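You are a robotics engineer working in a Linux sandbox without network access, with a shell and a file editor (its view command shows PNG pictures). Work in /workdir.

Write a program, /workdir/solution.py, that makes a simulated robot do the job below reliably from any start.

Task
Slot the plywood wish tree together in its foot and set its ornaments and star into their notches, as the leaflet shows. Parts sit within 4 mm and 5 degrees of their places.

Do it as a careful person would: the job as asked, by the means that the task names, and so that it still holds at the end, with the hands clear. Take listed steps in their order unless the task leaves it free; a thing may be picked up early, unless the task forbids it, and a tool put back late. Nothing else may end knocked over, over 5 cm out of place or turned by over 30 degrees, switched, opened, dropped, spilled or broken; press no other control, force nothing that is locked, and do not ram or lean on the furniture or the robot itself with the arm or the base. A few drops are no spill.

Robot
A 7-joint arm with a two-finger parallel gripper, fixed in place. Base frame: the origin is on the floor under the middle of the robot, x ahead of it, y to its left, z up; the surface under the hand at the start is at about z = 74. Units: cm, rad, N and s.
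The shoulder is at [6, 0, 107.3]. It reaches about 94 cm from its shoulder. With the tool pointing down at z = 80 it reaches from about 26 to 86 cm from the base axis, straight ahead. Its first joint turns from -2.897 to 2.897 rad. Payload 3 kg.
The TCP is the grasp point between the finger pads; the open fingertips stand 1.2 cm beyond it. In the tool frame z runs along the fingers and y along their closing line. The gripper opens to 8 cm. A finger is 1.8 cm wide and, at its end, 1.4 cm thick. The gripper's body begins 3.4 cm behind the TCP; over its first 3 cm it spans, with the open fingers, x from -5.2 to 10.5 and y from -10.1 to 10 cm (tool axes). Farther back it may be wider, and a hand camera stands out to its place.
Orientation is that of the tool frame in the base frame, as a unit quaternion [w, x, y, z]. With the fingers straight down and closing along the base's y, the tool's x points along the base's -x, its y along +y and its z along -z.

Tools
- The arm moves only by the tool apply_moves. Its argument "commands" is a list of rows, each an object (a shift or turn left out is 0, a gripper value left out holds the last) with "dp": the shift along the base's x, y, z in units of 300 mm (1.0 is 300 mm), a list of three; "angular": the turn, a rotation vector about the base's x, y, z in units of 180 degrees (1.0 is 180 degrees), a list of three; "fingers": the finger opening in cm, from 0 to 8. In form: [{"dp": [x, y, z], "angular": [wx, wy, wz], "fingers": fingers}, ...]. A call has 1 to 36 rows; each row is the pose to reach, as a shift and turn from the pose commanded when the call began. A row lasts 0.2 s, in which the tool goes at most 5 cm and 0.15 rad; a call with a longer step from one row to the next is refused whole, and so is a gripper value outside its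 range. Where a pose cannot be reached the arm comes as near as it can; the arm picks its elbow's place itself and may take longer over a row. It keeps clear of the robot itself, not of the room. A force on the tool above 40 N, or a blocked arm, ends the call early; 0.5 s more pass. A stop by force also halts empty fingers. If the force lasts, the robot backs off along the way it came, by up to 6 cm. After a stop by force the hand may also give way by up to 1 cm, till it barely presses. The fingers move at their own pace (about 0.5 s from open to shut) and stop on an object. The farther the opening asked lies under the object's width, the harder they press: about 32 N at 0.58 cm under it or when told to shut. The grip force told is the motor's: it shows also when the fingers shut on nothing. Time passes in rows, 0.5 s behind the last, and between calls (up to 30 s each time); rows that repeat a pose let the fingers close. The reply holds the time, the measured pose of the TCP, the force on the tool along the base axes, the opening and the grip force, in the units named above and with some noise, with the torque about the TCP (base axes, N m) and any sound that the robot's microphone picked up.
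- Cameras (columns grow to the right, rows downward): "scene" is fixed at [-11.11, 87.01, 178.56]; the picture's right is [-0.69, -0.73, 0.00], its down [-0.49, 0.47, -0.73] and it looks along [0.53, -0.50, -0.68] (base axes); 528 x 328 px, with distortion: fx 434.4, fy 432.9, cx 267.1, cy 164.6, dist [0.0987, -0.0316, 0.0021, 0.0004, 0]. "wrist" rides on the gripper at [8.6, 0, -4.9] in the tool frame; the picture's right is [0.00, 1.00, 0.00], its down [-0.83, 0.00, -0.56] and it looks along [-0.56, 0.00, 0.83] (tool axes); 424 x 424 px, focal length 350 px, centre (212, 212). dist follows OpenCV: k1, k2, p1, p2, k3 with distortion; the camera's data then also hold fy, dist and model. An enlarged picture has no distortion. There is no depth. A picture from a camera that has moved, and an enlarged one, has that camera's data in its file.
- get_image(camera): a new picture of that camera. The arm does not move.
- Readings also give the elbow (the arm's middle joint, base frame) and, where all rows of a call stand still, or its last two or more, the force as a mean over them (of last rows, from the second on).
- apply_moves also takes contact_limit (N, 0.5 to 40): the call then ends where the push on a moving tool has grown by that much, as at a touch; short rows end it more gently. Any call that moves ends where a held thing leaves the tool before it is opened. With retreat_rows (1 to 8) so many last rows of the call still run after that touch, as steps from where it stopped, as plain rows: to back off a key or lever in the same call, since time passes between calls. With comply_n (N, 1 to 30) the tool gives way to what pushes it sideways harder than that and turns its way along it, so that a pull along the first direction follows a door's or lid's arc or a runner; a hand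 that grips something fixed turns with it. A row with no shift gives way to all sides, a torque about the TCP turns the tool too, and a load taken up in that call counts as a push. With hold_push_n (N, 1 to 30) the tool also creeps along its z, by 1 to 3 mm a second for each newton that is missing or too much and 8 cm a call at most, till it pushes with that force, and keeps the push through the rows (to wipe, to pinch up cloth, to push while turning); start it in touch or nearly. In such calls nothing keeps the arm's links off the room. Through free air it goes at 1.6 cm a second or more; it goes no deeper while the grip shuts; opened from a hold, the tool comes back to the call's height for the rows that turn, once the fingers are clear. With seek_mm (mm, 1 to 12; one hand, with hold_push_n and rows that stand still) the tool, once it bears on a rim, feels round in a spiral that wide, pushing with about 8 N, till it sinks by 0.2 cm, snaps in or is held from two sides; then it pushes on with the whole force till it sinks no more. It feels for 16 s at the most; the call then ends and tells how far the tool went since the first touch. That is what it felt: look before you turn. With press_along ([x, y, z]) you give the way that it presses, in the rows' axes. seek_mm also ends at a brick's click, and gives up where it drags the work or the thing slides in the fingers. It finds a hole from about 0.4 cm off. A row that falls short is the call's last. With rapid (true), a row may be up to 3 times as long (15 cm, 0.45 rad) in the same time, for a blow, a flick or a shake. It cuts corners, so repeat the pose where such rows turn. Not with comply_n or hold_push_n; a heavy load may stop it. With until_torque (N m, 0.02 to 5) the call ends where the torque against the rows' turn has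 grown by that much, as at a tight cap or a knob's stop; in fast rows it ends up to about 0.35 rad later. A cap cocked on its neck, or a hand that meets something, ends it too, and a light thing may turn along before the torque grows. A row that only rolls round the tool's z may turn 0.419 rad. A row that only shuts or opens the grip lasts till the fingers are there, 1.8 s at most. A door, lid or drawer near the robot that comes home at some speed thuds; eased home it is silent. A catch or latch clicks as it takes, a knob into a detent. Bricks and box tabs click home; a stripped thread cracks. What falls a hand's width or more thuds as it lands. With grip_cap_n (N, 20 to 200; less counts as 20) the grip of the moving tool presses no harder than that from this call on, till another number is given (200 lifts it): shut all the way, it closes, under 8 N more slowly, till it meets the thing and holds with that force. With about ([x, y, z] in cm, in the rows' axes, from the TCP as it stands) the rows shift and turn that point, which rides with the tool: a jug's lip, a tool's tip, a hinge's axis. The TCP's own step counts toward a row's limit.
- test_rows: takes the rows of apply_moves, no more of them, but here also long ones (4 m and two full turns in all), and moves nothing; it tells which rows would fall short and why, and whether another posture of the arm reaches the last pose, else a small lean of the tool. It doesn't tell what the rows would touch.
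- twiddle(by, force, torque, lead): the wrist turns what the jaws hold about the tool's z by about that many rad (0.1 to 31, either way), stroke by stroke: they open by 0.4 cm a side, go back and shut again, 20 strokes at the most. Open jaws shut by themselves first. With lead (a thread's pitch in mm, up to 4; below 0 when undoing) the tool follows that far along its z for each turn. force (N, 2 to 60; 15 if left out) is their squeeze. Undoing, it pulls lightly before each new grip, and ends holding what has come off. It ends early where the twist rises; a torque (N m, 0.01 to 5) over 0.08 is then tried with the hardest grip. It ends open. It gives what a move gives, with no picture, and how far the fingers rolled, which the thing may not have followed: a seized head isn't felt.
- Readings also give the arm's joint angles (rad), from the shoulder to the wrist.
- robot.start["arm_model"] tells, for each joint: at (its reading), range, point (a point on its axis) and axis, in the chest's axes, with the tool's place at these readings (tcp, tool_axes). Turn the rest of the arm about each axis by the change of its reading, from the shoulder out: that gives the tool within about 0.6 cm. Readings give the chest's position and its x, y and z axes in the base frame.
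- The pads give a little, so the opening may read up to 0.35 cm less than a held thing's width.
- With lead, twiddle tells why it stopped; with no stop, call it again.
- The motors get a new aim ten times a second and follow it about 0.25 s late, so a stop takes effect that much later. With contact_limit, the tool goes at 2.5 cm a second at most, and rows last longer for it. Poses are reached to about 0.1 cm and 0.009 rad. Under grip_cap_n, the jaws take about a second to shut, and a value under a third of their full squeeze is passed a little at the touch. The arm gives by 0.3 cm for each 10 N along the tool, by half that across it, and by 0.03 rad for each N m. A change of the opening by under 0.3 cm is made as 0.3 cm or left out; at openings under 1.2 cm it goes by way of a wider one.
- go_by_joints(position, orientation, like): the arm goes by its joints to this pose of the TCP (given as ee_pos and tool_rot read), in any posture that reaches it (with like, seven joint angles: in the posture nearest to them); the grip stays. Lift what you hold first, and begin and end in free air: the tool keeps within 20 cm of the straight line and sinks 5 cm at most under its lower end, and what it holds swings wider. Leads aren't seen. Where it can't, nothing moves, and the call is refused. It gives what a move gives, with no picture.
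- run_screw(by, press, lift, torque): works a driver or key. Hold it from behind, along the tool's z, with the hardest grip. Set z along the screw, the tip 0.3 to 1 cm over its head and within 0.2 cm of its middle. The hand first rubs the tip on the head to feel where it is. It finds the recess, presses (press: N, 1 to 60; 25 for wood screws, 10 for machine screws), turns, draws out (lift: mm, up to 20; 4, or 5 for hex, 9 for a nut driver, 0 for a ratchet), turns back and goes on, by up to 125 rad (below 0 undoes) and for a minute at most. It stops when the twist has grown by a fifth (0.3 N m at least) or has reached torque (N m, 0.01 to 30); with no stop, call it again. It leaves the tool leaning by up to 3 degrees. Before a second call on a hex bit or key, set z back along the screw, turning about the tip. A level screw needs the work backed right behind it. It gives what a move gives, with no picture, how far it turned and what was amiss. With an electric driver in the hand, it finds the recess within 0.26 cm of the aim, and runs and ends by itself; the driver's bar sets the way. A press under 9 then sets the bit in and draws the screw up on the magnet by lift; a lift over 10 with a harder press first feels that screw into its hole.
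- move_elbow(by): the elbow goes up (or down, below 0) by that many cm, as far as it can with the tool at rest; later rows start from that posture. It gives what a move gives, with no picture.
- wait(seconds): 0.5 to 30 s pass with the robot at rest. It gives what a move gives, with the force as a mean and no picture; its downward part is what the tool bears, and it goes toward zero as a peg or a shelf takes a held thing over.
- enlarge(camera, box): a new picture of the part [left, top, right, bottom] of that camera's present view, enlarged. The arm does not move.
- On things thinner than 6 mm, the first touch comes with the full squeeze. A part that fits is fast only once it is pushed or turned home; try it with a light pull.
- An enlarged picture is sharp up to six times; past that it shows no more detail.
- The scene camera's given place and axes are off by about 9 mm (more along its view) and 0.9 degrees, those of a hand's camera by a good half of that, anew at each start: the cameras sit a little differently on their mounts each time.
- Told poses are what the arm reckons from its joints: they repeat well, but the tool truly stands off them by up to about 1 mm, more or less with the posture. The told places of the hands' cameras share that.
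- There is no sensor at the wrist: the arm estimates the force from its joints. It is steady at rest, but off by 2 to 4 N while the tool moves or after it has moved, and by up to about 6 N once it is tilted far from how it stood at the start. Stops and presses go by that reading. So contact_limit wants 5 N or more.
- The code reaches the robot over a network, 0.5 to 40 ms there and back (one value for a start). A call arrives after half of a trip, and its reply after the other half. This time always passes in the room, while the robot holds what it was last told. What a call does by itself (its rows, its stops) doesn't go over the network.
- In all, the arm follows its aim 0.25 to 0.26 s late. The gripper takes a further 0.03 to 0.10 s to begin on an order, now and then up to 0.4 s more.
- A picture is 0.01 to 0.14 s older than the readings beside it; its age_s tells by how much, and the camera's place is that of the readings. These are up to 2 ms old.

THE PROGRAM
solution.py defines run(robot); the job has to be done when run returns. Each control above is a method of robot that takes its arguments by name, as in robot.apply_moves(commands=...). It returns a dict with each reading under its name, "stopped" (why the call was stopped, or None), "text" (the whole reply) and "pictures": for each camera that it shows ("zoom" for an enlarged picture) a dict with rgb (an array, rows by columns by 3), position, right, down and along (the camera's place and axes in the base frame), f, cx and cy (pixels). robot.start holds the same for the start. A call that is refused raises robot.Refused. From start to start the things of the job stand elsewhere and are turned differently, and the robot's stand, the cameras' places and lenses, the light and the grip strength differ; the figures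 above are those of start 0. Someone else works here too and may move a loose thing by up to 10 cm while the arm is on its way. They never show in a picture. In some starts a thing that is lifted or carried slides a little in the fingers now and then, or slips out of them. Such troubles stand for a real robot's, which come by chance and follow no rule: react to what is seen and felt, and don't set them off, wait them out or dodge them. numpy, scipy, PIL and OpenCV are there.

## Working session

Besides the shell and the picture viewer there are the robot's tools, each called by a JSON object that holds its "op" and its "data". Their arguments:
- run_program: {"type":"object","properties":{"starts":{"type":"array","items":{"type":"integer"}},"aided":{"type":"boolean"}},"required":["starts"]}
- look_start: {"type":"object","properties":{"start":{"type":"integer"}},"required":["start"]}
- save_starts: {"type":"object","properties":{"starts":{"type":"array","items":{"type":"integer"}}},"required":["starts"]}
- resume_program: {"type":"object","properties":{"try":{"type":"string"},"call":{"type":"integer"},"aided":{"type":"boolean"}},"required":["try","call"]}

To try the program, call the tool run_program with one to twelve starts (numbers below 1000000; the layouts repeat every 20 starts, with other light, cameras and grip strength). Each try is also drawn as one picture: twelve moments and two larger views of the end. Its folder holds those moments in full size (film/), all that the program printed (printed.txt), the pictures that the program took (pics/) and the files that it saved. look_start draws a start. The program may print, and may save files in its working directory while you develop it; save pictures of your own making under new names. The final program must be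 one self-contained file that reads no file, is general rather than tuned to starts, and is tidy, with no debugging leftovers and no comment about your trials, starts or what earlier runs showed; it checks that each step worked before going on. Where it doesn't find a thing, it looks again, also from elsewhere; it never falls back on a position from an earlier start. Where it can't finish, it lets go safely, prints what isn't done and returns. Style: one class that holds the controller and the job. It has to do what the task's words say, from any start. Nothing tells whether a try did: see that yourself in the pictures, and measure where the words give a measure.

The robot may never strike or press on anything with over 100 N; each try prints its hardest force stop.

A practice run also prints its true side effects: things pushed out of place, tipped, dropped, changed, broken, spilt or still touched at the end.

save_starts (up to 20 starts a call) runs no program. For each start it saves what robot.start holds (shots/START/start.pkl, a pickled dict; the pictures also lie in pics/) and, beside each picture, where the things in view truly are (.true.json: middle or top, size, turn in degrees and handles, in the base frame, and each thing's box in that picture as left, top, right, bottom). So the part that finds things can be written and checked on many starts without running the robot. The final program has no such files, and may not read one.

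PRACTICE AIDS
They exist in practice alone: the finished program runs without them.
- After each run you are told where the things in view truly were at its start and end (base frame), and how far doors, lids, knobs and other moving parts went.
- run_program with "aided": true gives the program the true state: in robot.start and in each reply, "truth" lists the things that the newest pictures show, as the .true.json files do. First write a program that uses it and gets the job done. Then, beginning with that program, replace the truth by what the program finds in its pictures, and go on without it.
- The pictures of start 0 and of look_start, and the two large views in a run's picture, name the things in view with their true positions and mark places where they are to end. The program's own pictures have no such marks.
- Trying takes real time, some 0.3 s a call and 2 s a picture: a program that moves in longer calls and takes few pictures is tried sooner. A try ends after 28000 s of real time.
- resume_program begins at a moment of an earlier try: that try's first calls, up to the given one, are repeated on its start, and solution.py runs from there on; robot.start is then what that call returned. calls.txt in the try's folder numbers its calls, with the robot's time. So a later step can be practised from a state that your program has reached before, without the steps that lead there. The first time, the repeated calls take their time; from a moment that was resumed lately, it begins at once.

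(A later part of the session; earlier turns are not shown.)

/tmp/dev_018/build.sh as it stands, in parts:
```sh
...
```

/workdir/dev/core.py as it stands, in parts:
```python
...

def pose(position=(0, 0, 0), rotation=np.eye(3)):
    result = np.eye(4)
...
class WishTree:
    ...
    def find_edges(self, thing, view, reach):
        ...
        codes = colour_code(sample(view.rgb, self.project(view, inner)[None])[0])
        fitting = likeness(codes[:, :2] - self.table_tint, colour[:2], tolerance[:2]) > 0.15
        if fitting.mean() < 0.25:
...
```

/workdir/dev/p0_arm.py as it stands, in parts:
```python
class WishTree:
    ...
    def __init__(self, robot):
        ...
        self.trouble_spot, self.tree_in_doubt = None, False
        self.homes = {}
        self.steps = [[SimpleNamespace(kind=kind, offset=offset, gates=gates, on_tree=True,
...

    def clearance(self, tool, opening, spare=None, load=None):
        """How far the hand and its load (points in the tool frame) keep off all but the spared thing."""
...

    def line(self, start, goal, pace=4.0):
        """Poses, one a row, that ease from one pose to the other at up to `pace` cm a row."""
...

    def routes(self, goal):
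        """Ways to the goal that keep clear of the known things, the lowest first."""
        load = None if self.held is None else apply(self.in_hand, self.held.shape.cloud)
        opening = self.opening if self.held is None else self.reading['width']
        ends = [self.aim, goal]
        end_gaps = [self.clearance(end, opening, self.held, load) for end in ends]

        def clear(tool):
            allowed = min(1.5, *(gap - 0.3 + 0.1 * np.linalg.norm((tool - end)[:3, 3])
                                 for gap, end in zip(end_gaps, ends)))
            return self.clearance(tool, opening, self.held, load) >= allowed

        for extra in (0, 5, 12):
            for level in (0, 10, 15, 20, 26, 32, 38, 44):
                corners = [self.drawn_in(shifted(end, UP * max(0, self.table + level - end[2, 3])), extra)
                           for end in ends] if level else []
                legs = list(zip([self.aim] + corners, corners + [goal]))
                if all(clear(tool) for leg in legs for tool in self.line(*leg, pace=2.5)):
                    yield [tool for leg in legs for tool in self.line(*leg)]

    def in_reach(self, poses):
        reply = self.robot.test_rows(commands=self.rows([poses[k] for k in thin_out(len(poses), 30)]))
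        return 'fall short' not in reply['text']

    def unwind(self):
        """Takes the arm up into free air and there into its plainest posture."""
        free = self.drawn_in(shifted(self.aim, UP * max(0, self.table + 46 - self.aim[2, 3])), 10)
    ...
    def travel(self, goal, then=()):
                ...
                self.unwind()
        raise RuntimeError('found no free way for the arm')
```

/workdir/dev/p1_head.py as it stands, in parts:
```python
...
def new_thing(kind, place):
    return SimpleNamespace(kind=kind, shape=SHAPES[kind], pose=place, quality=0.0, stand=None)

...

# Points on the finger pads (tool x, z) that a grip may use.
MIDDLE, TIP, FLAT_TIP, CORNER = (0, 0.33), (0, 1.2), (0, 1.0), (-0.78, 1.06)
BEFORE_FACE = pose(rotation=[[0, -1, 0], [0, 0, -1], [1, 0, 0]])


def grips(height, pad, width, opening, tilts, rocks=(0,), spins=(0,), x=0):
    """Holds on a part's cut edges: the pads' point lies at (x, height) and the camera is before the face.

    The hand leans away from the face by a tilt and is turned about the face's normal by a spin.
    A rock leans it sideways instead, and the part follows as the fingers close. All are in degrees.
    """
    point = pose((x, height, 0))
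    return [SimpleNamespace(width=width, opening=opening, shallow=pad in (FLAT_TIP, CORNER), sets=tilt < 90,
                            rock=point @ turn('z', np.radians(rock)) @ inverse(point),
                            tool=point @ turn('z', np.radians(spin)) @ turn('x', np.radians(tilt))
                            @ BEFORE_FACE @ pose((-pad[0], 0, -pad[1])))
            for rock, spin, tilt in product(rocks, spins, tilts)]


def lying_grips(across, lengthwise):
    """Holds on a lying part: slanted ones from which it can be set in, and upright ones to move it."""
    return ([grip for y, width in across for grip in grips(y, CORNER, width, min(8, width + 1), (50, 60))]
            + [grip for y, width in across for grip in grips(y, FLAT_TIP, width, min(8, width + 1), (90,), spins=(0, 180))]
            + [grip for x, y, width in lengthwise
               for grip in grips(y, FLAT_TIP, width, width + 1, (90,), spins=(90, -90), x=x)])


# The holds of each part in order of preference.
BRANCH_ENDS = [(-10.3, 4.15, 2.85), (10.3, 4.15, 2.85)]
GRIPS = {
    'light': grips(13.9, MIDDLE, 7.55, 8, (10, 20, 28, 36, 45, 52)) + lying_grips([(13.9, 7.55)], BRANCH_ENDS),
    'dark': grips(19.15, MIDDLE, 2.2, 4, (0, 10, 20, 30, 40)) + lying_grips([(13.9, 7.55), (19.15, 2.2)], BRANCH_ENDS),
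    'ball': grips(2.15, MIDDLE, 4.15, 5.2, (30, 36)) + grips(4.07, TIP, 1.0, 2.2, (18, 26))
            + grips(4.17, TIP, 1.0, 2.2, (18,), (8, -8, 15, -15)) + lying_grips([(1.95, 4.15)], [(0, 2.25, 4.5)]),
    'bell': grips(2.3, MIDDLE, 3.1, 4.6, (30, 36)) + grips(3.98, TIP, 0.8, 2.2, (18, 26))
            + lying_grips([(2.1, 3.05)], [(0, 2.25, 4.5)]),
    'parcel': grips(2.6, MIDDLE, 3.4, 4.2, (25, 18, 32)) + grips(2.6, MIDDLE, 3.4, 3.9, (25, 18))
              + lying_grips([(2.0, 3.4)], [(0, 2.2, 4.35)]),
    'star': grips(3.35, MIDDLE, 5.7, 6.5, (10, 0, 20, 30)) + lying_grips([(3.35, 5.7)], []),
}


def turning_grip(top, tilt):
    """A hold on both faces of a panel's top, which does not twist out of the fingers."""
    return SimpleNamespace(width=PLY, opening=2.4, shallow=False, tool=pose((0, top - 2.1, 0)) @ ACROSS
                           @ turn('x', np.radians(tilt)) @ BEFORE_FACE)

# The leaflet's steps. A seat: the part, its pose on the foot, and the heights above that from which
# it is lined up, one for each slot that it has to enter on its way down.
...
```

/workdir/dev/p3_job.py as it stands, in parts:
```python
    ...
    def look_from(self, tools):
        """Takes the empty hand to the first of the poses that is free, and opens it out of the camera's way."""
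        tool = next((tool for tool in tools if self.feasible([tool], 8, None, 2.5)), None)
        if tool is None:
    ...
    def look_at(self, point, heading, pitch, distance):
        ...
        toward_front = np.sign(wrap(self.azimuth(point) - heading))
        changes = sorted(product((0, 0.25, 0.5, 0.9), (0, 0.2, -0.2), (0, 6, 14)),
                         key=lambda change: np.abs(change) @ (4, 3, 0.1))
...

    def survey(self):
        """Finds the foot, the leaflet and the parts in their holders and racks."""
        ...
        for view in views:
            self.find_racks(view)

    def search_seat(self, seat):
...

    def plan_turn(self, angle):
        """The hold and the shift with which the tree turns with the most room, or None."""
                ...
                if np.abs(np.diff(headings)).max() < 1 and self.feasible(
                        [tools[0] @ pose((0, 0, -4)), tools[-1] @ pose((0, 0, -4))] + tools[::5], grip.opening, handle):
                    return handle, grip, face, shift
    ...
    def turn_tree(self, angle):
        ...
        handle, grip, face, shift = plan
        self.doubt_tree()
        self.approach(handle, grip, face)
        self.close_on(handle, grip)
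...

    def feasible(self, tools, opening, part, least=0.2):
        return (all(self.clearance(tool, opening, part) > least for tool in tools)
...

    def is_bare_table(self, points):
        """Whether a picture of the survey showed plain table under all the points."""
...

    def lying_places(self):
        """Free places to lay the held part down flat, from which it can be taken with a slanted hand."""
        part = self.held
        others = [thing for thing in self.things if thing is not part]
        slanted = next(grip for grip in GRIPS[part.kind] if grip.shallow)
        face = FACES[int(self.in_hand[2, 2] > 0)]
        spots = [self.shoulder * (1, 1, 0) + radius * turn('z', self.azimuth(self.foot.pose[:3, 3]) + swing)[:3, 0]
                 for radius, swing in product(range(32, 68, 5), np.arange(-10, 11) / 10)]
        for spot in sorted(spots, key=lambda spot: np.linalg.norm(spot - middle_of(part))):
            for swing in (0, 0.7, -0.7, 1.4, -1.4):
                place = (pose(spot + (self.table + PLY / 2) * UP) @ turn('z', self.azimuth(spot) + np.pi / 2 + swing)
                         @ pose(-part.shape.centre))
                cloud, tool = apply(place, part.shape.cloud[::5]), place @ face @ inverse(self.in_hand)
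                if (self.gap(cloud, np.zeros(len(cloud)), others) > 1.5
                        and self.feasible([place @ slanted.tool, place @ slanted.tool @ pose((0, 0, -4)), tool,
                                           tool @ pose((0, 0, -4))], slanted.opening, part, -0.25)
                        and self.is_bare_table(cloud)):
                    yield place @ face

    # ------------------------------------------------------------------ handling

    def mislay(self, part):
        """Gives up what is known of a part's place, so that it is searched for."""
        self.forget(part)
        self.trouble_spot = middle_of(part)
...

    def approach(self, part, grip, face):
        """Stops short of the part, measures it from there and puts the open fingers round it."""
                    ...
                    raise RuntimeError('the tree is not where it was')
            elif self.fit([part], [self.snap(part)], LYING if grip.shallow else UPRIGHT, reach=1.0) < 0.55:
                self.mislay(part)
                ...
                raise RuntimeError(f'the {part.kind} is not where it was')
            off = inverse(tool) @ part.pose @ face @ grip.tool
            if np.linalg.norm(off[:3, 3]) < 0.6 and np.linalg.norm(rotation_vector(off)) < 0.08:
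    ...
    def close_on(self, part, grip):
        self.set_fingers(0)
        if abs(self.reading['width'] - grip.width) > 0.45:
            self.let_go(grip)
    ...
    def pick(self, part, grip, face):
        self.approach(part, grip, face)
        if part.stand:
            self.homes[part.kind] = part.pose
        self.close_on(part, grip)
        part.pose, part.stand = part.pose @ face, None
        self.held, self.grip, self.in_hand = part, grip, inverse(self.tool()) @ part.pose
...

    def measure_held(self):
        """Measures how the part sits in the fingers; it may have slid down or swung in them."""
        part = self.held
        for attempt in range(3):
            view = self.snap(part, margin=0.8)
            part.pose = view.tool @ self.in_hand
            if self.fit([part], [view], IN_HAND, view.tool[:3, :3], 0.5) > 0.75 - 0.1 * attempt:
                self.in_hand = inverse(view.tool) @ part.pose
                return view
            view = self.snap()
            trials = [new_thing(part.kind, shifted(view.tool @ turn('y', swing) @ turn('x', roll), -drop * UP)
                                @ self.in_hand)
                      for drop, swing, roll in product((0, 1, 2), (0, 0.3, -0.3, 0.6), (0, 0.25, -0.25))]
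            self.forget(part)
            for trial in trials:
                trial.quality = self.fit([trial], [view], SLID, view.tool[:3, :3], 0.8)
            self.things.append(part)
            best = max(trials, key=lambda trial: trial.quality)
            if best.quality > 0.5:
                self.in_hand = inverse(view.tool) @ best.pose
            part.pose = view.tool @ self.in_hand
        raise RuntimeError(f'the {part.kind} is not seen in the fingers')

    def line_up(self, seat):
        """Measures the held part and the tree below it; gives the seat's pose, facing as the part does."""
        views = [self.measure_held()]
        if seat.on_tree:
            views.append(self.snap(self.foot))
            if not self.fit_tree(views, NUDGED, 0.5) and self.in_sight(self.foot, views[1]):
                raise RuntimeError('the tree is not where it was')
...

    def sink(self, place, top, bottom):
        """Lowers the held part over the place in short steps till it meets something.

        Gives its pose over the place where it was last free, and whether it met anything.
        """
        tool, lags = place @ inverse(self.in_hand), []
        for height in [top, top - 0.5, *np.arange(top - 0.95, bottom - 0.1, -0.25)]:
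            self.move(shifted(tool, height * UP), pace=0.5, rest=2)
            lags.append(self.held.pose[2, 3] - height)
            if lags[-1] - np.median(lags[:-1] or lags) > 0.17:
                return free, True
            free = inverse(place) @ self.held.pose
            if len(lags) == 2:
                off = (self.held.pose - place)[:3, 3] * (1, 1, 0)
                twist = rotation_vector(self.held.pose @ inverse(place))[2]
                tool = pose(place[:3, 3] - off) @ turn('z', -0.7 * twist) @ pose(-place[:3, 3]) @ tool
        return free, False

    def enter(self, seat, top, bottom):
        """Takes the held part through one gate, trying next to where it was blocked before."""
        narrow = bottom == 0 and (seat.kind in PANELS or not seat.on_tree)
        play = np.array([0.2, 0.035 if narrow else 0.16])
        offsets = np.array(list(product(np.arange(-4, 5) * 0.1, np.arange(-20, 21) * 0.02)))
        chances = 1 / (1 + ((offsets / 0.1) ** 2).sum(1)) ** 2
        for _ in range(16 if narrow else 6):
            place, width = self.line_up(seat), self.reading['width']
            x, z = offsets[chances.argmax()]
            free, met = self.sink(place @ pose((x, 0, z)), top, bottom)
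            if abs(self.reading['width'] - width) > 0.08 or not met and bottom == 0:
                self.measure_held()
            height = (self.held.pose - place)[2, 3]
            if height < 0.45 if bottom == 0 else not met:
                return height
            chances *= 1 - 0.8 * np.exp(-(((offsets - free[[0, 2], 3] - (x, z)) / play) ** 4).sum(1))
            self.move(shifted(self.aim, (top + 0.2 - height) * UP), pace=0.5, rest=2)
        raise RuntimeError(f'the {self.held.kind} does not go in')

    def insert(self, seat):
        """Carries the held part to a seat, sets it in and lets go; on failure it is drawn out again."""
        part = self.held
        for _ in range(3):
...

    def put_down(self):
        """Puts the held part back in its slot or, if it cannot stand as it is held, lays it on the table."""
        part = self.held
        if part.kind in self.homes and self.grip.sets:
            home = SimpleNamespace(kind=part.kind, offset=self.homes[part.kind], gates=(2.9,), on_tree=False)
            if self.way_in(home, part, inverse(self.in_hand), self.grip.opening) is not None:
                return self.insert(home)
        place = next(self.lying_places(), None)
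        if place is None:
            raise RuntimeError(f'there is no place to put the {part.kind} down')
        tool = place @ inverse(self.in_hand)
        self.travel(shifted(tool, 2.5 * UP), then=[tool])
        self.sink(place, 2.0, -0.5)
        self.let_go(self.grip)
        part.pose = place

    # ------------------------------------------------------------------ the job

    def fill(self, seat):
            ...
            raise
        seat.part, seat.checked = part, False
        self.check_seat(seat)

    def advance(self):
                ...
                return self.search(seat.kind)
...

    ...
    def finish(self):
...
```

```bash
cd /workdir; cat > dev/ed.py <<'E'
J='/workdir/dev/p3_job.py'; V='/workdir/dev/p2_vision.py'; A='/workdir/dev/p0_arm.py'; H='/workdir/dev/p1_head.py'; T='/workdir/dev/tail.py'
def sub(path, old, new):
    s=open(path).read()
    assert s.count(old)==1, (path, old[:60], s.count(old))
    open(path,'w').write(s.replace(old,new))
def between(path, a, b, new):
    s=open(path).read(); i=s.index(a); j=s.index(b,i); open(path,'w').write(s[:i]+new+s[j:])
E
PYTHONPATH=dev python3 - <<'E'
from ed import *
between(H,'# Points on the finger pads','def turning_grip','''# Points on the finger pads (tool x, z) that a grip may use.
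MIDDLE, TIP, CORNER = (0, 0.33), (0, 1.2), (-0.78, 1.06)
BEFORE_FACE = pose(rotation=[[0, -1, 0], [0, 0, -1], [1, 0, 0]])


def new_grip(tool, width, opening, shallow=False, rock=np.eye(4)):
    """A hold: the tool's pose on the part. A shallow one reaches down to whatever the part lies on."""
    return SimpleNamespace(tool=tool, width=width, opening=opening, shallow=shallow, rock=rock)


def grips(height, pad, width, opening, tilts, rocks=(0,)):
    """Holds on a part's cut edges: the pads' point lies at the height and the camera is before the face.

    The hand leans toward the face by a tilt. A rock leans it sideways, and the part follows as the
    fingers close. Both are in degrees.
    """
    point = pose((0, height, 0))
    return [new_grip(point @ turn('x', np.radians(tilt)) @ BEFORE_FACE @ pose((-pad[0], 0, -pad[1])),
                     width, opening, pad is CORNER, point @ turn('z', np.radians(rock)) @ inverse(point))
            for rock, tilt in product(rocks, tilts)]


def lying_grips(*places):
    """Slanted holds on a lying part, at a height and width each, from which it can still be set in."""
    return [grip for height, width in places
            for grip in grips(height, CORNER, width, min(8, width + 1), (50, 60))]


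# The holds from which each part can be set in, in order of preference. A bell's tapering body would
# be squeezed out of the fingers, so it is held by its cap.
ROCKS = 8, -8, 15, -15
GRIPS = {
    'light': grips(13.9, MIDDLE, 7.55, 8, (10, 20, 28, 36, 45, 52)) + lying_grips((13.9, 7.55)),
    'dark': grips(19.15, MIDDLE, 2.2, 4, (0, 10, 20, 30, 40)) + lying_grips((19.15, 2.2), (13.9, 7.55)),
    'ball': grips(2.15, MIDDLE, 4.15, 5.2, (30, 36)) + grips(4.07, TIP, 1.0, 2.2, (18, 26))
            + grips(4.17, TIP, 1.0, 2.2, (18,), ROCKS) + lying_grips((1.95, 4.15)),
    'bell': grips(3.98, TIP, 0.8, 2.2, (18, 26)) + grips(4.08, TIP, 0.8, 2.2, (18,), ROCKS)
            + lying_grips((0.3, 4.2), (4.45, 0.8)),
    'parcel': grips(2.6, MIDDLE, 3.4, 4.2, (25, 18, 32)) + grips(2.6, MIDDLE, 3.4, 3.9, (25, 18))
              + lying_grips((2.3, 3.4)),
    'star': grips(3.35, MIDDLE, 5.7, 6.5, (10, 0, 20, 30)) + lying_grips((3.35, 5.7)),
}

# Pairs of opposite edges by which a fallen part can be moved: middle (x, y), direction in degrees, width.
BRANCH_ENDS = [(-10.3, 4.15, 90, 2.85), (10.3, 4.15, 90, 2.85)]
PINCHES = {
    'light': [(0, 13.9, 0, 7.55), *BRANCH_ENDS],
    'dark': [(0, 2.6, 0, 5.2), (0, 19.15, 0, 2.2), (0, 13.9, 0, 7.55), *BRANCH_ENDS],
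    'ball': [(0, 1.95, 0, 4.15), (0, 2.25, 90, 4.5), (0, 1.95, 25, 4.15), (0, 1.95, -25, 4.15)],
    'bell': [(0, 2.25, 90, 4.5), (0, 0.2, 0, 4.2), (0, 4.8, 0, 0.8)],
    'parcel': [(0, 2.0, 0, 3.4), (0, 2.2, 90, 4.35), (0, 0.6, 0, 3.4)],
    'star': [(0, 3.35, 0, 5.7), (0, 2.9, 90, 5.15), (0.85, 2.73, 108, 5.7), (-0.85, 2.73, 72, 5.7),
             (0.52, 1.72, 36, 5.7), (-0.52, 1.72, 144, 5.7)],
}


''')
between(H,'    return SimpleNamespace(width=PLY, opening=2.4','# The leaflet','''    return new_grip(pose((0, top - 2.1, 0)) @ ACROSS @ turn('x', np.radians(tilt)) @ BEFORE_FACE, PLY, 2.4)


''')
sub(H,"SLID =","SLID =") 
sub(V,"colour[:2], tolerance[:2]) > 0.15","colour[:2], np.maximum(tolerance[:2], 0.15)) > 0.15")

# arm
between(A,'    def clearance(self','    def line(self','''    def hand_points(self, opening, load=None):
        """Points in the tool frame on the hand and on a load that it holds, and the padding of each."""
        clouds = [apply(finger.pose, FINGER.cloud) for finger in self.fingers(np.eye(4), opening)]
        if load:
            clouds.append(apply(self.in_hand, load.shape.cloud))
        points = np.vstack([self.hand_cloud, *clouds])
        return points, PADDING * (np.arange(len(points)) < len(self.hand_cloud))

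    def clearance(self, tool, opening, spared=(), load=None):
        """How far the hand and its load keep off the table and all but the spared things."""
        points, padding = self.hand_points(opening, load)
        points = apply(tool, points)
        others = [thing for thing in self.things if thing is not load and not among(thing, spared)]
        return min((points[:, 2] - padding).min() - self.table, self.gap(points, padding, others))

''')
between(A,'    def routes(self','    def in_reach','''    def routes(self, goal):
        """Ways to the goal that keep clear of the known things, the plainest and lowest first."""
        opening = self.opening if self.held is None else self.reading['width']
        ends = [self.aim, goal]
        end_gaps = [self.clearance(end, opening, load=self.held) for end in ends]

        def clear(first, last, growth):
            return all(self.clearance(tool, opening, load=self.held)
                       >= min(1.5, *(gap - 0.3 + growth * np.linalg.norm((tool - end)[:3, 3])
                                     for gap, end in zip(end_gaps, ends)))
                       for tool in self.line(first, last, pace=2.5))

        if clear(*ends, 0.1):
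            yield self.line(*ends)
        sideways = [np.zeros(3)] + [6 * turn('z', angle)[:3, 0] for angle in np.arange(8) * np.pi / 4]
        for extra, asides, growth in ((0, 1, 0.1), (5, 1, 0.1), (0, 9, 0.06), (12, 1, 0.1), (0, 9, 0.01)):
            for level in (10, 15, 20, 26, 32, 38, 44):
                corners = []
                for end in ends:
                    rise = UP * max(0, self.table + level - end[2, 3])
                    options = (self.drawn_in(shifted(end, rise + aside), extra) for aside in sideways[:asides])
                    corners += islice((corner for corner in options if clear(end, corner, growth)), 1)
                if len(corners) == 2 and clear(*corners, growth):
                    yield self.line(self.aim, corners[0]) + self.line(*corners) + self.line(corners[1], goal)

''')
sub(J,"self.feasible([tool], 8, None, 2.5)","self.feasible([tool], 8, least=2.5)")
sub(J,"(0, 0.2, -0.2), (0, 6, 14)),","(0, 0.2, -0.2, -0.4, -0.6), (0, 6, 14)),")
sub(J,"+ tools[::5], grip.opening, handle):","+ tools[::5], grip.opening, [handle]):")

between(J,'    def feasible(self','    def is_bare_table','''    def feasible(self, tools, opening, spared=(), least=0.2):
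        return (all(self.clearance(tool, opening, spared) > least for tool in tools)
                and all(self.posture(tool) is not None for tool in tools))

    def room_to_take(self, part, grip, face, spared):
        """Whether the open hand can come down round the part and lift it."""
        tool = part.pose @ face @ grip.tool
        poses = tool, tool @ pose((0, 0, -2)), tool @ pose((0, 0, -4)), shifted(tool, 2.5 * UP)
        return tool[2, 2] < -0.45 and self.feasible(poses, grip.opening, spared, -0.1)

    def holds(self, parts):
        """The ways to take one of the parts if the tree is out of the way, the best first.

        Each is the part, the grip, and the side that the hand comes from.
        """
        found = []
        for part in parts:
            upright, spared = part.pose[2, 1], [part] + self.tree()
            for (rank, grip), face in product(enumerate(GRIPS[part.kind]), FACES):
                suited = upright < 0.94 if grip.shallow else upright > 0.5
                if suited and self.room_to_take(part, grip, face @ grip.rock, spared):
                    tool = part.pose @ face @ grip.rock @ grip.tool
                    tight = not grip.shallow and self.clearance(tool, grip.opening, spared) < 0.08
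                    found.append((20 * tight + rank + self.awkwardness(tool), part, grip, face @ grip.rock))
        return [hold[1:] for hold in sorted(found, key=lambda hold: hold[0])]

    def rescue_grips(self, part):
        """Holds from above on a part that lies anyhow, the best first; they only serve to move it."""
        inner = np.c_[part.shape.inner, np.zeros(len(part.shape.inner))]
        highest = inner[apply(part.pose, inner)[:, 2].argmax()]
        pinches = [((x, y, 0), turn('z', np.radians(spin))[:3, 0], width) for x, y, spin, width in PINCHES[part.kind]]
        pinches.append((0.8 * highest + 0.2 * part.shape.centre, UP, PLY))
        pads = (0, 0), (0, 0.55), (0, -0.55), (0.45, 0.65), (-0.45, -0.65)
        found = []
        for (rank, (middle, line, width)), sign, share, (lean, aside) in product(
                enumerate(pinches), (1, -1), (1, 0.5, 0), pads):
            line = sign * part.pose[:3, :3] @ line
            slope = np.arcsin(np.clip(line[2], -1, 1))
            skew = abs(slope) * (1 - share)
            axes = turn('z', bearing(line) - np.pi / 2) @ turn('x', slope * share) @ turn('y', lean) @ DOWNWARD
            tool = shifted(axes, apply(part.pose, middle)) @ pose((aside, 0, width / 2 * np.sin(skew) - 1.02))
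            cost = rank / 2 + 2 * skew + abs(lean) + abs(aside) + 0.3 * self.awkwardness(tool)
            if skew < 0.5:
                found.append((cost, new_grip(inverse(part.pose) @ tool, width, min(8, width + 1), shallow=True)))
        return (grip for _, grip in sorted(found, key=lambda entry: entry[0])
                if self.room_to_take(part, grip, FACES[0], ()))

    def way_in(self, seat, part, tool_on_part, opening):
        """The seat's pose, turned to the side from which a part so held can be set in, or None."""
        ways = []
        for face in FACES:
            place = self.seat_pose(seat) @ face
            tool = place @ tool_on_part
            poses = tool, shifted(tool, seat.gates[0] * UP), tool @ pose((0, 0, -4))
            if self.feasible(poses, opening, [part], 0.3 if seat.on_tree and not self.held else 0.0):
                ways.append((self.awkwardness(tool), place))
        return min(ways, key=lambda way: way[0])[1] if ways else None

    def choices(self, seats, holds):
        """For each seat that can be filled as the tree stands: the seat, the part and its hold."""
        for seat in seats:
            ways = {}
            for part, grip, face in holds:
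                if part.kind == seat.kind:
                    if id(grip) not in ways:
                        ways[id(grip)] = self.way_in(seat, part, grip.tool, grip.opening)
                    if ways[id(grip)] is not None and self.room_to_take(part, grip, face, [part]):
                        yield seat, part, grip, face
                        break

    def count_choices(self, seats, holds, angle, shift):
        """How many of the seats could be filled if the tree were turned and shifted."""
        before = self.foot.pose
        self.set_tree(self.turn_path(angle, shift)[-1] @ before)
        count = len(list(self.choices(seats, holds)))
        self.set_tree(before)
        return count

    def turns(self, seats, holds):
        """Angles and shifts of the tree that bring some of the seats within reach, the best first."""
        angles = np.arange(-12, 13) * np.pi / 12
        counts = [self.count_choices(seats, holds, angle, SHIFTS[0]) for angle in angles]
        steady = np.min([counts, counts[-2:-1] + counts[:-1], counts[1:] + counts[1:2]], axis=0)
        ranked = np.argsort(0.3 * np.abs(angles) - counts - steady)
        for k in chain((k for k in ranked if counts[k]), (k for k in ranked if not counts[k])):
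            for shift in self.roomy_shifts(angles[k])[:4 if counts[k] else None] if angles[k] else ():
                if self.count_choices(seats, holds, angles[k], shift) >= max(1, steady[k]):
                    yield angles[k], shift

''')
between(J,'    def plan_turn(self','        self.doubt_tree()\n        self.approach(handle','''    def roomy_shifts(self, angle):
        """The shifts with which the tree turns past its neighbours, those with the most room first."""
        tree = self.tree()
        others = [thing for thing in self.things if not among(thing, tree)]
        cloud = np.vstack([apply(thing.pose, thing.shape.cloud[::3]) for thing in tree])
        cloud = cloud[np.linalg.norm(cloud[:, :2] - self.foot.pose[:2, 3], axis=1) > 6.5]
        rooms = np.array([min(0.8, *(self.gap(apply(motion, cloud), np.zeros(len(cloud)), others)
                                     for motion in self.turn_path(angle, shift)[1::3])) for shift in SHIFTS])
        return [SHIFTS[k] for k in np.argsort(0.05 * np.linalg.norm(SHIFTS, axis=1) - rooms)
                if rooms[k] > min(0.2, rooms.max() - 0.15)]

    def turning_hold(self, path):
        """A hold on the tree's top with which the hand can follow the path, or None."""
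        handle = self.tree()[:3][-1]
        for tilt, face in product((0, 10, -10), FACES):
            grip = turning_grip(handle.shape.outline[:, 1].max(), tilt)
            tools = [motion @ handle.pose @ face @ grip.tool for motion in [np.eye(4)] + path]
            headings = [self.stance(tool)[6] for tool in tools]
            poses = [tools[0] @ pose((0, 0, -4)), tools[-1] @ pose((0, 0, -4))] + tools[::5]
            if np.abs(np.diff(headings)).max() < 1 and self.feasible(poses, grip.opening, [handle]):
                return handle, grip, face
        return None

    def turn_tree(self, angle, shift):
        """Turns the tree on the table; gives False if the hand cannot do so."""
        hold = self.turning_hold(self.turn_path(angle, shift))
        if hold is None:
            return False
        handle, grip, face = hold
''')
sub(H,"# The leaflet's steps","""# How the tree may be slid over the table while it is turned.
SHIFTS = [np.zeros(3)] + [length * turn('z', k * np.pi / 4)[:3, 0] for length in (1.5, 3, 4.5) for k in range(8)]

# The leaflet's steps""")
between(J,'    def lying_places(self','    # ------------------------------------------------------------------ handling','''    def lying_places(self):
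        """Poses of the hand that lay the held part down, as flat as can be, where it is easy to take again."""
        part, normal = self.held, self.in_hand[:3, 2]
        others = [thing for thing in self.things if thing is not part]
        slanted = next(grip for grip in GRIPS[part.kind] if grip.shallow)
        laid = turn('y', np.clip(-np.arctan(normal[0] / (normal[2] + 1e-9)), -0.9, 0.9)) @ DOWNWARD
        points, padding = self.hand_points(self.reading['width'], part)
        middle = apply(laid @ self.in_hand, part.shape.centre)
        laid = shifted(laid, (-middle[0], -middle[1], -(apply(laid, points)[:, 2] - padding).min()))
        laid = turn('z', np.pi - bearing((laid @ self.in_hand)[:3, 1])) @ laid
        flat = pose((0, 0, PLY / 2)) @ turn('z', np.pi / 2) @ pose(-part.shape.centre)
        spots = [np.append(self.shoulder[:2], self.table) + radius * turn('z', self.azimuth(middle_of(part)) + swing)[:3, 0]
                 for radius, swing in product(range(32, 72, 4), np.arange(-12, 13) / 10)]
        for spot in sorted(spots, key=lambda spot: np.linalg.norm(spot - middle_of(part))):
            for swing in (0, 0.7, -0.7, 1.4, -1.4):
                frame = pose(spot) @ turn('z', self.azimuth(spot) + swing)
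                cloud = apply(frame @ flat, part.shape.cloud[::5])
                tools = frame @ laid, frame @ flat @ slanted.tool
                if (self.gap(cloud, np.zeros(len(cloud)), others) > 2.0 and self.is_bare_table(cloud)
                        and self.feasible([tool @ pose((0, 0, back)) for tool in tools for back in (-0.5, -4)],
                                          slanted.opening + 0.5, [part], 0.0)):
                    yield tools[0]

''')
between(J,'    def measure_held(self','    def line_up','''    def measure_held(self):
        """Measures how the part sits in the fingers, where it may have slid or swung.

        Gives the view, or None if the part is not made out in it.
        """
        part = self.held
        view = self.snap(part, margin=0.8)

        def best_of(view, places, freedom, reach):
            trials = [new_thing(part.kind, place) for place in places]
            for trial in trials:
                trial.quality = self.fit([trial], [view], freedom, view.tool[:3, :3], reach)
            return max(trials, key=lambda trial: trial.quality)

        self.forget(part)
        best = best_of(view, [view.tool @ self.in_hand], IN_HAND, 0.2)
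        if best.quality < 0.75:
            wide = self.snap(part, margin=4)
            places = [shifted(wide.tool @ turn('y', swing) @ turn('x', roll), -drop * UP) @ self.in_hand
                      for drop, swing, roll in product((0, 1, 2), (0, 0.3, -0.3, 0.6), (0, 0.25, -0.25))]
            slid = best_of(view, [best_of(wide, places, SLID, 0.8).pose], IN_HAND, 0.2)
            best = slid if slid.quality > best.quality + 0.12 else best
        self.things.append(part)
        if best.quality < 0.5:
            return None
        part.pose, self.in_hand = best.pose, inverse(view.tool) @ best.pose
        return view

''')
sub(J,'''        views = [self.measure_held()]
''','''        views = [self.measure_held()]
        if views[0] is None:
            raise RuntimeError(f'the {seat.kind} is not seen in the fingers')
''')
between(J,'    def sink(self','    def insert(self','''    def sink(self, place, top, bottom):
        """Lowers the held part over the place in short steps till it meets something.

        Gives its pose over the place while it was free, and whether it met anything.
        """
        tool, lags, free = place @ inverse(self.in_hand), [], []
        for height in [top, top - 0.5, *np.arange(top - 0.95, bottom - 0.1, -0.25)]:
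            self.move(shifted(tool, height * UP), pace=0.5, rest=2)
            lags.append(self.held.pose[2, 3] - height)
            if lags[-1] - np.median(lags[:-1] or lags) > 0.17:
                return np.median(free[-4:], axis=0), True
            free.append(inverse(place) @ self.held.pose)
            if len(lags) == 2:
                off = (self.held.pose - place)[:3, 3] * (1, 1, 0)
                twist = rotation_vector(self.held.pose @ inverse(place))[2]
                tool = pose(place[:3, 3] - off) @ turn('z', -0.7 * twist) @ pose(-place[:3, 3]) @ tool
                free = free[-1:] if height < bottom + 0.5 else [inverse(place) @ tool @ self.in_hand]
        return free[-1], False

    def enter(self, seat, top, bottom):
        """Takes the held part through one gate, trying next to where it was blocked before."""
        narrow = bottom == 0 and (seat.kind in PANELS or not seat.on_tree)
        play = np.array([0.2, 0.035 if narrow else 0.1])
        offsets = np.array(list(product(np.arange(-4, 5) * 0.1, np.arange(-20, 21) * 0.02)))
        chances = 1 / (1 + ((offsets / 0.1) ** 2).sum(1)) ** 2
        for _ in range(16 if narrow else 8):
            place, width = self.line_up(seat), self.reading['width']
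            x, z = offsets[chances.argmax()]
            free, met = self.sink(place @ pose((x, 0, z)), top, bottom)
            tried = free[[0, 2], 3] + (x, z)
            pushed = (inverse(place) @ self.held.pose)[2, 3] - tried[1]
            if abs(self.reading['width'] - width) > 0.08 or not met and bottom == 0:
                self.measure_held()
            height = (self.held.pose - place)[2, 3]
            if height < 0.45 if bottom == 0 else not met:
                return height
            chances *= 1 - 0.8 * np.exp(-(((offsets - tried) / play) ** 4).sum(1))
            if not narrow:  # A notch's bevel pushes the part toward the notch.
                chances *= np.where(pushed * (offsets[:, 1] - tried[1]) > 0, 1 + 20 * abs(pushed), 1)
            self.move(shifted(self.aim, (top + 0.2 - height) * UP), pace=0.5, rest=2)
        raise RuntimeError(f'the {self.held.kind} does not go in')

''')
sub(J,"                free = free[-1:] if height < bottom + 0.5 else [inverse(place) @ tool @ self.in_hand]\n","                free = [np.eye(4)]\n")
between(J,'    def put_down(self','    # ------------------------------------------------------------------ the job','''    def put_down(self):
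        """Puts the held part back in its slot or, if it cannot stand as it is held, lays it on the table."""
        part = self.held
        if part.kind in self.homes and not self.grip.shallow:
            home = SimpleNamespace(kind=part.kind, offset=self.homes.pop(part.kind), gates=(2.9,), on_tree=False)
            if self.way_in(home, part, inverse(self.in_hand), self.grip.opening) is not None:
                return self.insert(home)
        tool = next(self.lying_places(), None)
        if tool is None:
            raise RuntimeError(f'there is no place to put the {part.kind} down')
        self.travel(shifted(tool, 2.5 * UP), then=[tool])
        self.sink(tool @ self.in_hand, 2.0, -0.3)
        self.let_go(self.grip)
        self.mislay(part)

''')
between(J,'        holds = self.holds([part for part',"        raise RuntimeError('no part of this step",'''        parts = [part for part in self.of_kind(*(seat.kind for seat in seats)) if not among(part, self.tree())]
        holds = self.holds(parts)
        for seat, *hold in self.choices(seats, holds):
            self.pick(*hold)
            return self.fill(seat)
        if holds and len(self.tree()) > 1 and any(self.turn_tree(*way) for way in self.turns(seats, holds)):
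            return None
        for part in parts:
            for grip in self.rescue_grips(part):
                return self.pick(part, grip, FACES[0])
''')
between(J,"            elif self.fit([part], [self.snap(part)], LYING","            off = inverse(tool) @ part.pose @ face @ grip.tool",'''            else:
                self.locate(part, LYING if grip.shallow else UPRIGHT)
''')
sub(J,"    def approach(self",'''    def locate(self, part, freedom):
        """Measures a part that is about to be taken; its rack or holder is taken to have moved with it."""
        view, before = self.snap(part), part.pose
        group = [thing for thing in self.things if part.stand and among(part.stand, (thing, thing.stand))]
        if self.in_sight(part, view) and self.fit([part], [view], freedom, reach=1.0) < 0.55:
            self.mislay(part)
            self.forget(*group)
            raise RuntimeError(f'the {part.kind} is not where it was')
        if np.linalg.norm((part.pose - before)[:2, 3]) > 0.5:
            for thing in group:
                if thing is not part:
                    thing.pose = part.pose @ inverse(before) @ thing.pose

    def approach(self''')
sub(J,'''        self.set_fingers(0)
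        if abs(self.reading['width'] - grip.width) > 0.45:''','''        self.set_fingers(0)
        if self.reading['width'] < 0.4 or abs(self.reading['width'] - grip.width) > 0.45 + grip.shallow:''')
sub(J,'''            self.find_racks(view)
            hint = self.wanted(kind) and''','''            self.follow_stands(view)
            self.find_racks(view)
            hint = self.wanted(kind) and''')
sub(J,"    def survey(self",'''    def follow_stands(self, view):
        """Measures again the racks and holders that the view shows; a rack that has gone is forgotten."""
        for stand in self.of_kind('holder', *RACK_SLOTS):
            group = [stand] + [thing for thing in self.things if thing.stand is stand]
            before = [thing.pose for thing in group]
            edges = self.find_edges(stand, view, 0.1)
            if edges and len(edges[0]) > 200 and self.fit(group, [view], SWUNG, reach=2.0) < 0.55:
                for thing, place in zip(group, before):
                    thing.pose = place
                if stand.kind in RACK_SLOTS and self.fit(group, [view], NUDGED, reach=0.3) < 0.3:
                    self.forget(*group)

    def survey(self''')
E
sed -i "s/ search search_seat recover/ search search_seat lying_places_ recover/" dev/tail.py; sh dev/build.sh; grep -n "\.sets\|FLAT_TIP" dev/core.py
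```

```text
1578 solution.py
```

```bash
cd /workdir; cat > dev/sim.py <<'E'
import sys,glob,time,pickle; sys.path.insert(0,'/workdir/dev')
from core import *
np.set_printoptions(precision=1,suppress=True,linewidth=200)
def layouts():
    try: return pickle.load(open('/workdir/dev/layouts.pkl','rb'))
    except Exception: return {}
def harvest():
    L=layouts()
    for f in sorted(glob.glob('/workdir/runs/0[12][0-9]_start*/views.pkl')):
        n=int(f.split('start')[1].split('/')[0])%20
        if n in L or f<'/workdir/runs/019': continue
        D=pickle.load(open(f,'rb'))
        for i,e in enumerate(D['views']):
            if len(e['things'])==15 : L[n]=dict(start=D['start'],things=e['things'],table=e['table'],tint=e['tint'],over=[x for x in D['views'][:i] if x['pic']['position'][2]>115][-3:]); break
    pickle.dump(L,open('/workdir/dev/layouts.pkl','wb')); print(sorted(L))
class Sim(WishTree):
    def __init__(s,L):
        s.aim=None
        super().__init__(SimpleNamespace(start=L['start'],Refused=KeyError,go_by_joints=lambda **k:s.reading))
        s.reading=dict(s.reading); s.table=L['table']; s.table_tint=L['tint']; s.things=[new_thing(*t) for t in L['things']]; s.foot=s.of_kind('foot')[0]
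        s.overview=[s.make_view(e['pic']) for e in L['over']]
        for t in s.things:
            if t.kind in OUTLINES: t.stand=min(s.of_kind('holder',*RACK_SLOTS),key=lambda r:np.linalg.norm((r.pose-t.pose)[:2,3]))
        s.out=[]; s.lost=[]; s.aim=shifted(s.aim,10*UP)
    def tool(s): return WishTree.tool(s) if s.aim is None else s.aim
    def follow(s,poses,rest=1):
        s.aim=poses[-1]
        if s.held: s.held.pose=s.aim@s.in_hand
        else: s.reading['width']=s.opening
    def in_reach(s,poses): return all(s.posture(poses[k]) is not None for k in thin_out(len(poses),7)[1:])
    def snap(s,*a,**k): return s.prospect(s.aim)
    def fit(s,*a,**k): return 1.0
    def in_sight(s,*a): return True
    def measure_held(s): return 1
    def close_on(s,part,grip): s.reading['width']=grip.width; s.opening=0
    def pick(s,part,grip,face):
        s.out.append('%s%.1f/%.0f'%(part.kind[:3],grip.width,np.degrees(np.arctan2(-grip.tool[2,2],-grip.tool[1,2])))); super().pick(part,grip,face)
    def turn_tree(s,a,shift):
        r=super().turn_tree(a,shift)
        if r: s.out.append('T%.0f/%.1f'%(np.degrees(a),np.linalg.norm(shift)))
        return r
    def put_down(s): s.out.append('PD'); super().put_down()
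    def mislay(s,part): super().mislay(part); s.lost.append(part)
    def search(s,kind):
        for p in s.lost:
            m=middle_of(p); y=p.pose[:3,1]; p.pose=pose((m[0],m[1],s.table+.3))@turn('z',bearing(y)-np.pi/2)@pose(-p.shape.centre); s.things.append(p)
        s.lost=[]
    def attempt(s,action):
        try: action(); return True
        except RuntimeError as e:
            s.out.append('!'+str(e)[:28])
            if len(s.out)>1 and s.out[-2]==s.out[-1]: raise StopIteration
            return False
    def finish(s): s.out.append('DONE' if all(x.part for x in s.seats) else 'FAIL')
def go(s):
    t=time.time()
    try: s.run()
    except StopIteration: s.out.append('FAIL')
    return ' '.join(s.out)+' %.0fs'%(time.time()-t)
def one(n): return '%d %s'%(n,go(Sim(layouts()[n])))
if __name__=='__main__':
    harvest()
    from multiprocessing import Pool
    for r in Pool(2).imap(one,[int(a) for a in sys.argv[1:]] or sorted(layouts())): print(r,flush=True)
E
OMP_NUM_THREADS=1 OPENBLAS_NUM_THREADS=1 python3 dev/sim.py
```

```text
[0, 1, 2, 3, 5, 6, 7, 8, 10, 11]
0 lig7.5/10 dar2.2/-0 bel0.8/18 bal1.0/18 T135/1.5 bel0.8/18 bal1.0/18 par3.4/25 par3.4/25 sta5.7/10 DONE 15s
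1 lig7.5/28 dar2.2/-0 bel0.8/18 bel0.8/18 bal4.2/36 T-45/1.5 bal1.0/18 par3.4/25 T-45/0.0 par3.4/25 sta5.7/10 DONE 21s
2 lig7.5/10 dar2.2/-0 bel0.8/18 bel0.8/18 bal4.2/36 T75/0.0 bal1.0/18 par3.4/25 par3.4/25 sta5.7/10 DONE 14s
3 lig7.5/10 dar2.2/-0 bel0.8/18 bal1.0/18 T120/1.5 bel0.8/18 bal1.0/18 par3.4/25 par3.4/25 sta5.7/10 DONE 21s
5 lig7.5/10 dar2.2/-0 bel0.8/18 bal1.0/18 T-120/0.0 bel0.8/18 bal4.2/36 par3.4/18 par3.4/25 sta5.7/10 DONE 19s
6 lig7.5/10 dar2.2/-0 bel0.8/18 !found no free way for the ar bel0.8/18 !found no free way for the ar bel0.8/18 !found no free way for the ar bel0.8/18 !found no free way for the ar bel0.8/18 !found no free way for the ar bel0.8/18 !found no free way for the ar FAIL 20s
7 lig7.5/28 dar2.2/-0 bel0.8/18 bal4.2/36 T135/1.5 bel0.8/18 bal1.0/18 par3.4/25 T90/0.0 par3.4/25 sta5.7/10 DONE 22s
8 lig7.5/20 dar2.2/-0 bel0.8/18 bal4.2/36 T120/0.0 bel0.8/18 bal1.0/18 par3.4/25 T90/0.0 par3.4/25 sta5.7/10 DONE 19s
10 lig7.5/20 dar2.2/-0 bel0.8/18 bal4.2/36 T120/0.0 bel0.8/18 bal1.0/18 par3.4/25 T75/0.0 par3.4/25 sta5.7/10 DONE 21s
11 lig7.5/28 dar2.2/-0 bel0.8/18 bal1.0/18 bal1.0/18 T-75/0.0 bel0.8/18 par3.4/25 T-45/0.0 par3.4/18 sta5.7/10 DONE 22s
```

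```bash
cd /workdir; cat > /tmp/d.py <<'E'
import sys; sys.path.insert(0,'/workdir/dev')
from sim import *
np.set_printoptions(precision=2)
class S(Sim):
    def travel(s,goal,then=()):
        try: super().travel(goal,then)
        except RuntimeError:
            print('goal',s.stance(goal),'az',s.azimuth(goal[:3,3]),'held',s.held and s.held.kind,[s.posture(t) is not None for t in [goal,*then]],s.clearance(goal,s.opening))
            for r in islice(s.routes(goal),6): print(len(r),[int(s.posture(t) is not None) for t in r[::3]], max(t[2,3] for t in r))
            raise StopIteration
print(go(S(layouts()[6])))
E
OMP_NUM_THREADS=1 python3 /tmp/d.py
```

```text
goal [44.47 -9.16 83.77 -0.02 -0.32  0.   -0.06] az -0.23347090303072388 held None [True, True, True] 3.0
20 [1, 1, 1, 0, 0, 0, 1] 119.75406724942076
22 [1, 1, 1, 0, 0, 0, 1, 1] 119.9769468726191
22 [1, 1, 1, 0, 0, 0, 0, 1] 119.9769468726191
23 [1, 1, 1, 0, 0, 0, 0, 1] 119.9769468726191
24 [1, 1, 1, 1, 0, 1, 1, 1] 119.9769468726191
24 [1, 1, 1, 1, 1, 1, 1, 1] 119.9769468726191
lig7.5/10 dar2.2/-0 bel0.8/18 FAIL 6s
```

```bash
cd /workdir; PYTHONPATH=dev python3 - <<'E'
from ed import *
between(A,'    def unwind(self','        raise RuntimeError(\'found no free way','''    def high_above(self, tool):
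        return self.drawn_in(shifted(tool, UP * max(0, self.table + 46 - tool[2, 3])), 8)

    def rise(self):
        """Takes the hand up into free air."""
        route = next(self.routes(self.high_above(self.aim)), None)
        if route is None:
            raise RuntimeError('no way up into free air')
        self.follow(route)

    def unwind(self, goal):
        """Takes the arm through free air to high above the goal, and there into its plainest posture."""
        self.rise()
        free = self.high_above(goal)
        angles = self.posture(free)
        if angles is not None:
            x, y, z, w = Rotation.from_matrix(free[:3, :3]).as_quat()
            self.reading = self.robot.go_by_joints(position=free[:3, 3].tolist(), orientation=[w, x, y, z],
                                                   like=angles.tolist())
            self.aim = self.tool() if self.reading['stopped'] else free

    def travel(self, goal, then=()):
        """Goes to the goal round the known things, in a posture that also reaches the poses `then`."""
        for attempt in range(2):
            for route in islice(self.routes(goal), 10):
                if self.in_reach(route + list(then)):
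                    return self.follow(route, rest=2)
            if attempt == 0:
                self.unwind(goal)
''')
sub(J,"self.attempt(self.unwind)","self.attempt(self.rise)")
sub(H,"quality=0.0, stand=None)","quality=0.0, stand=None)")
sub(A,"self.homes = {}","self.homes, self.failed_grips = {}, []")
sub(J,'''                    found.append((20 * tight + rank + self.awkwardness(tool), part, grip, face @ grip.rock))''',
'''                    cost = 20 * tight + rank + self.awkwardness(tool) + 30 * self.failures(tool)
                    found.append((cost, part, grip, face @ grip.rock))''')
sub(J,"+ 0.3 * self.awkwardness(tool)\n            if skew < 0.5:\n                found.append((cost,","+ 0.3 * self.awkwardness(tool)\n            if skew < 0.5:\n                found.append((cost + 3 * self.failures(tool),")
sub(J,"    def holds(self, parts)",'''    def failures(self, tool):
        """How often taking a part with the hand in much this pose has come to nothing."""
        return sum(np.abs(tool - failed)[:3, :3].max() < 0.1 and np.linalg.norm((tool - failed)[:3, 3]) < 1.5
                   for failed in self.failed_grips)

    def holds(self, parts)''')
sub(J,'''        self.approach(part, grip, face)
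        if part.stand:
            self.homes[part.kind] = part.pose
        self.close_on(part, grip)
''','''        self.failed_grips.append(part.pose @ face @ grip.tool)
        self.approach(part, grip, face)
        if part.stand:
            self.homes[part.kind] = part.pose
        self.close_on(part, grip)
''')
sub(J,'''        seat.part, seat.checked = part, False
''','''        seat.part, seat.checked = part, False
''')
s=open(J).read().replace('failed_grips','tried_grips').replace('def failures','def tries').replace('self.failures','self.tries').replace("How often taking a part with the hand in much this pose has come to nothing.","How often a part has been taken with the hand in much this pose; a second time means trouble.").replace("failed)[:3, :3]","tried)[:3, :3]").replace("failed)[:3, 3]","tried)[:3, 3]").replace("for failed in","for tried in"); open(J,'w').write(s)
s=open(A).read().replace('failed_grips','tried_grips'); open(A,'w').write(s)
E
sh dev/build.sh; OMP_NUM_THREADS=1 OPENBLAS_NUM_THREADS=1 python3 dev/sim.py 6
```

```text
1593 solution.py
[0, 1, 2, 3, 5, 6, 7, 8, 10, 11]
6 lig7.5/10 dar2.2/-0 bel0.8/18 !found no free way for the ar bel0.8/18 bal4.2/36 bal1.0/18 T-45/0.0 bel0.8/18 par3.4/18 par3.4/18 sta5.7/10 DONE 18s
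```

```bash
cd /workdir; PYTHONPATH=dev python3 - <<'E'
from ed import *
between(A,'    def high_above(self','    def rise','''    def perch(self, azimuth, heading):
        """A pose high over the table's near part, where the arm is free and at its ease."""
        return (pose(self.shoulder * (1, 1, 0)) @ turn('z', azimuth) @ pose((39, 0, self.table + 44))
                @ turn('z', heading - azimuth) @ turn('y', -0.1) @ DOWNWARD)

    def high_above(self, tool):
        return self.perch(self.azimuth(tool[:3, 3]), self.stance(tool)[6])

''')
between(J,"                place = pose(self.shoulder * (1, 1, 0)) @ turn('z', azimuth)","                view = self.snap()\n                if self.table_tint",'''                place = self.perch(azimuth, azimuth)
                if self.aim[2, 3] < place[2, 3] - 1 and not self.things:
                    self.move(shifted(self.aim, UP * (place - self.aim)[2, 3]), pace=4)
                self.look_from([place])
''')
E
sh dev/build.sh; OMP_NUM_THREADS=1 OPENBLAS_NUM_THREADS=1 python3 dev/sim.py 6 1
```

```text
1598 solution.py
[0, 1, 2, 3, 5, 6, 7, 8, 10, 11]
6 lig7.5/10 dar2.2/-0 bel0.8/18 bal4.2/36 bal1.0/18 T-45/0.0 bel0.8/18 par3.4/18 par3.4/18 sta5.7/10 DONE 16s
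1 lig7.5/28 dar2.2/-0 bel0.8/18 bel0.8/18 bal4.2/36 T-45/1.5 bal1.0/18 par3.4/25 T-45/0.0 par3.4/25 sta5.7/10 DONE 18s
```

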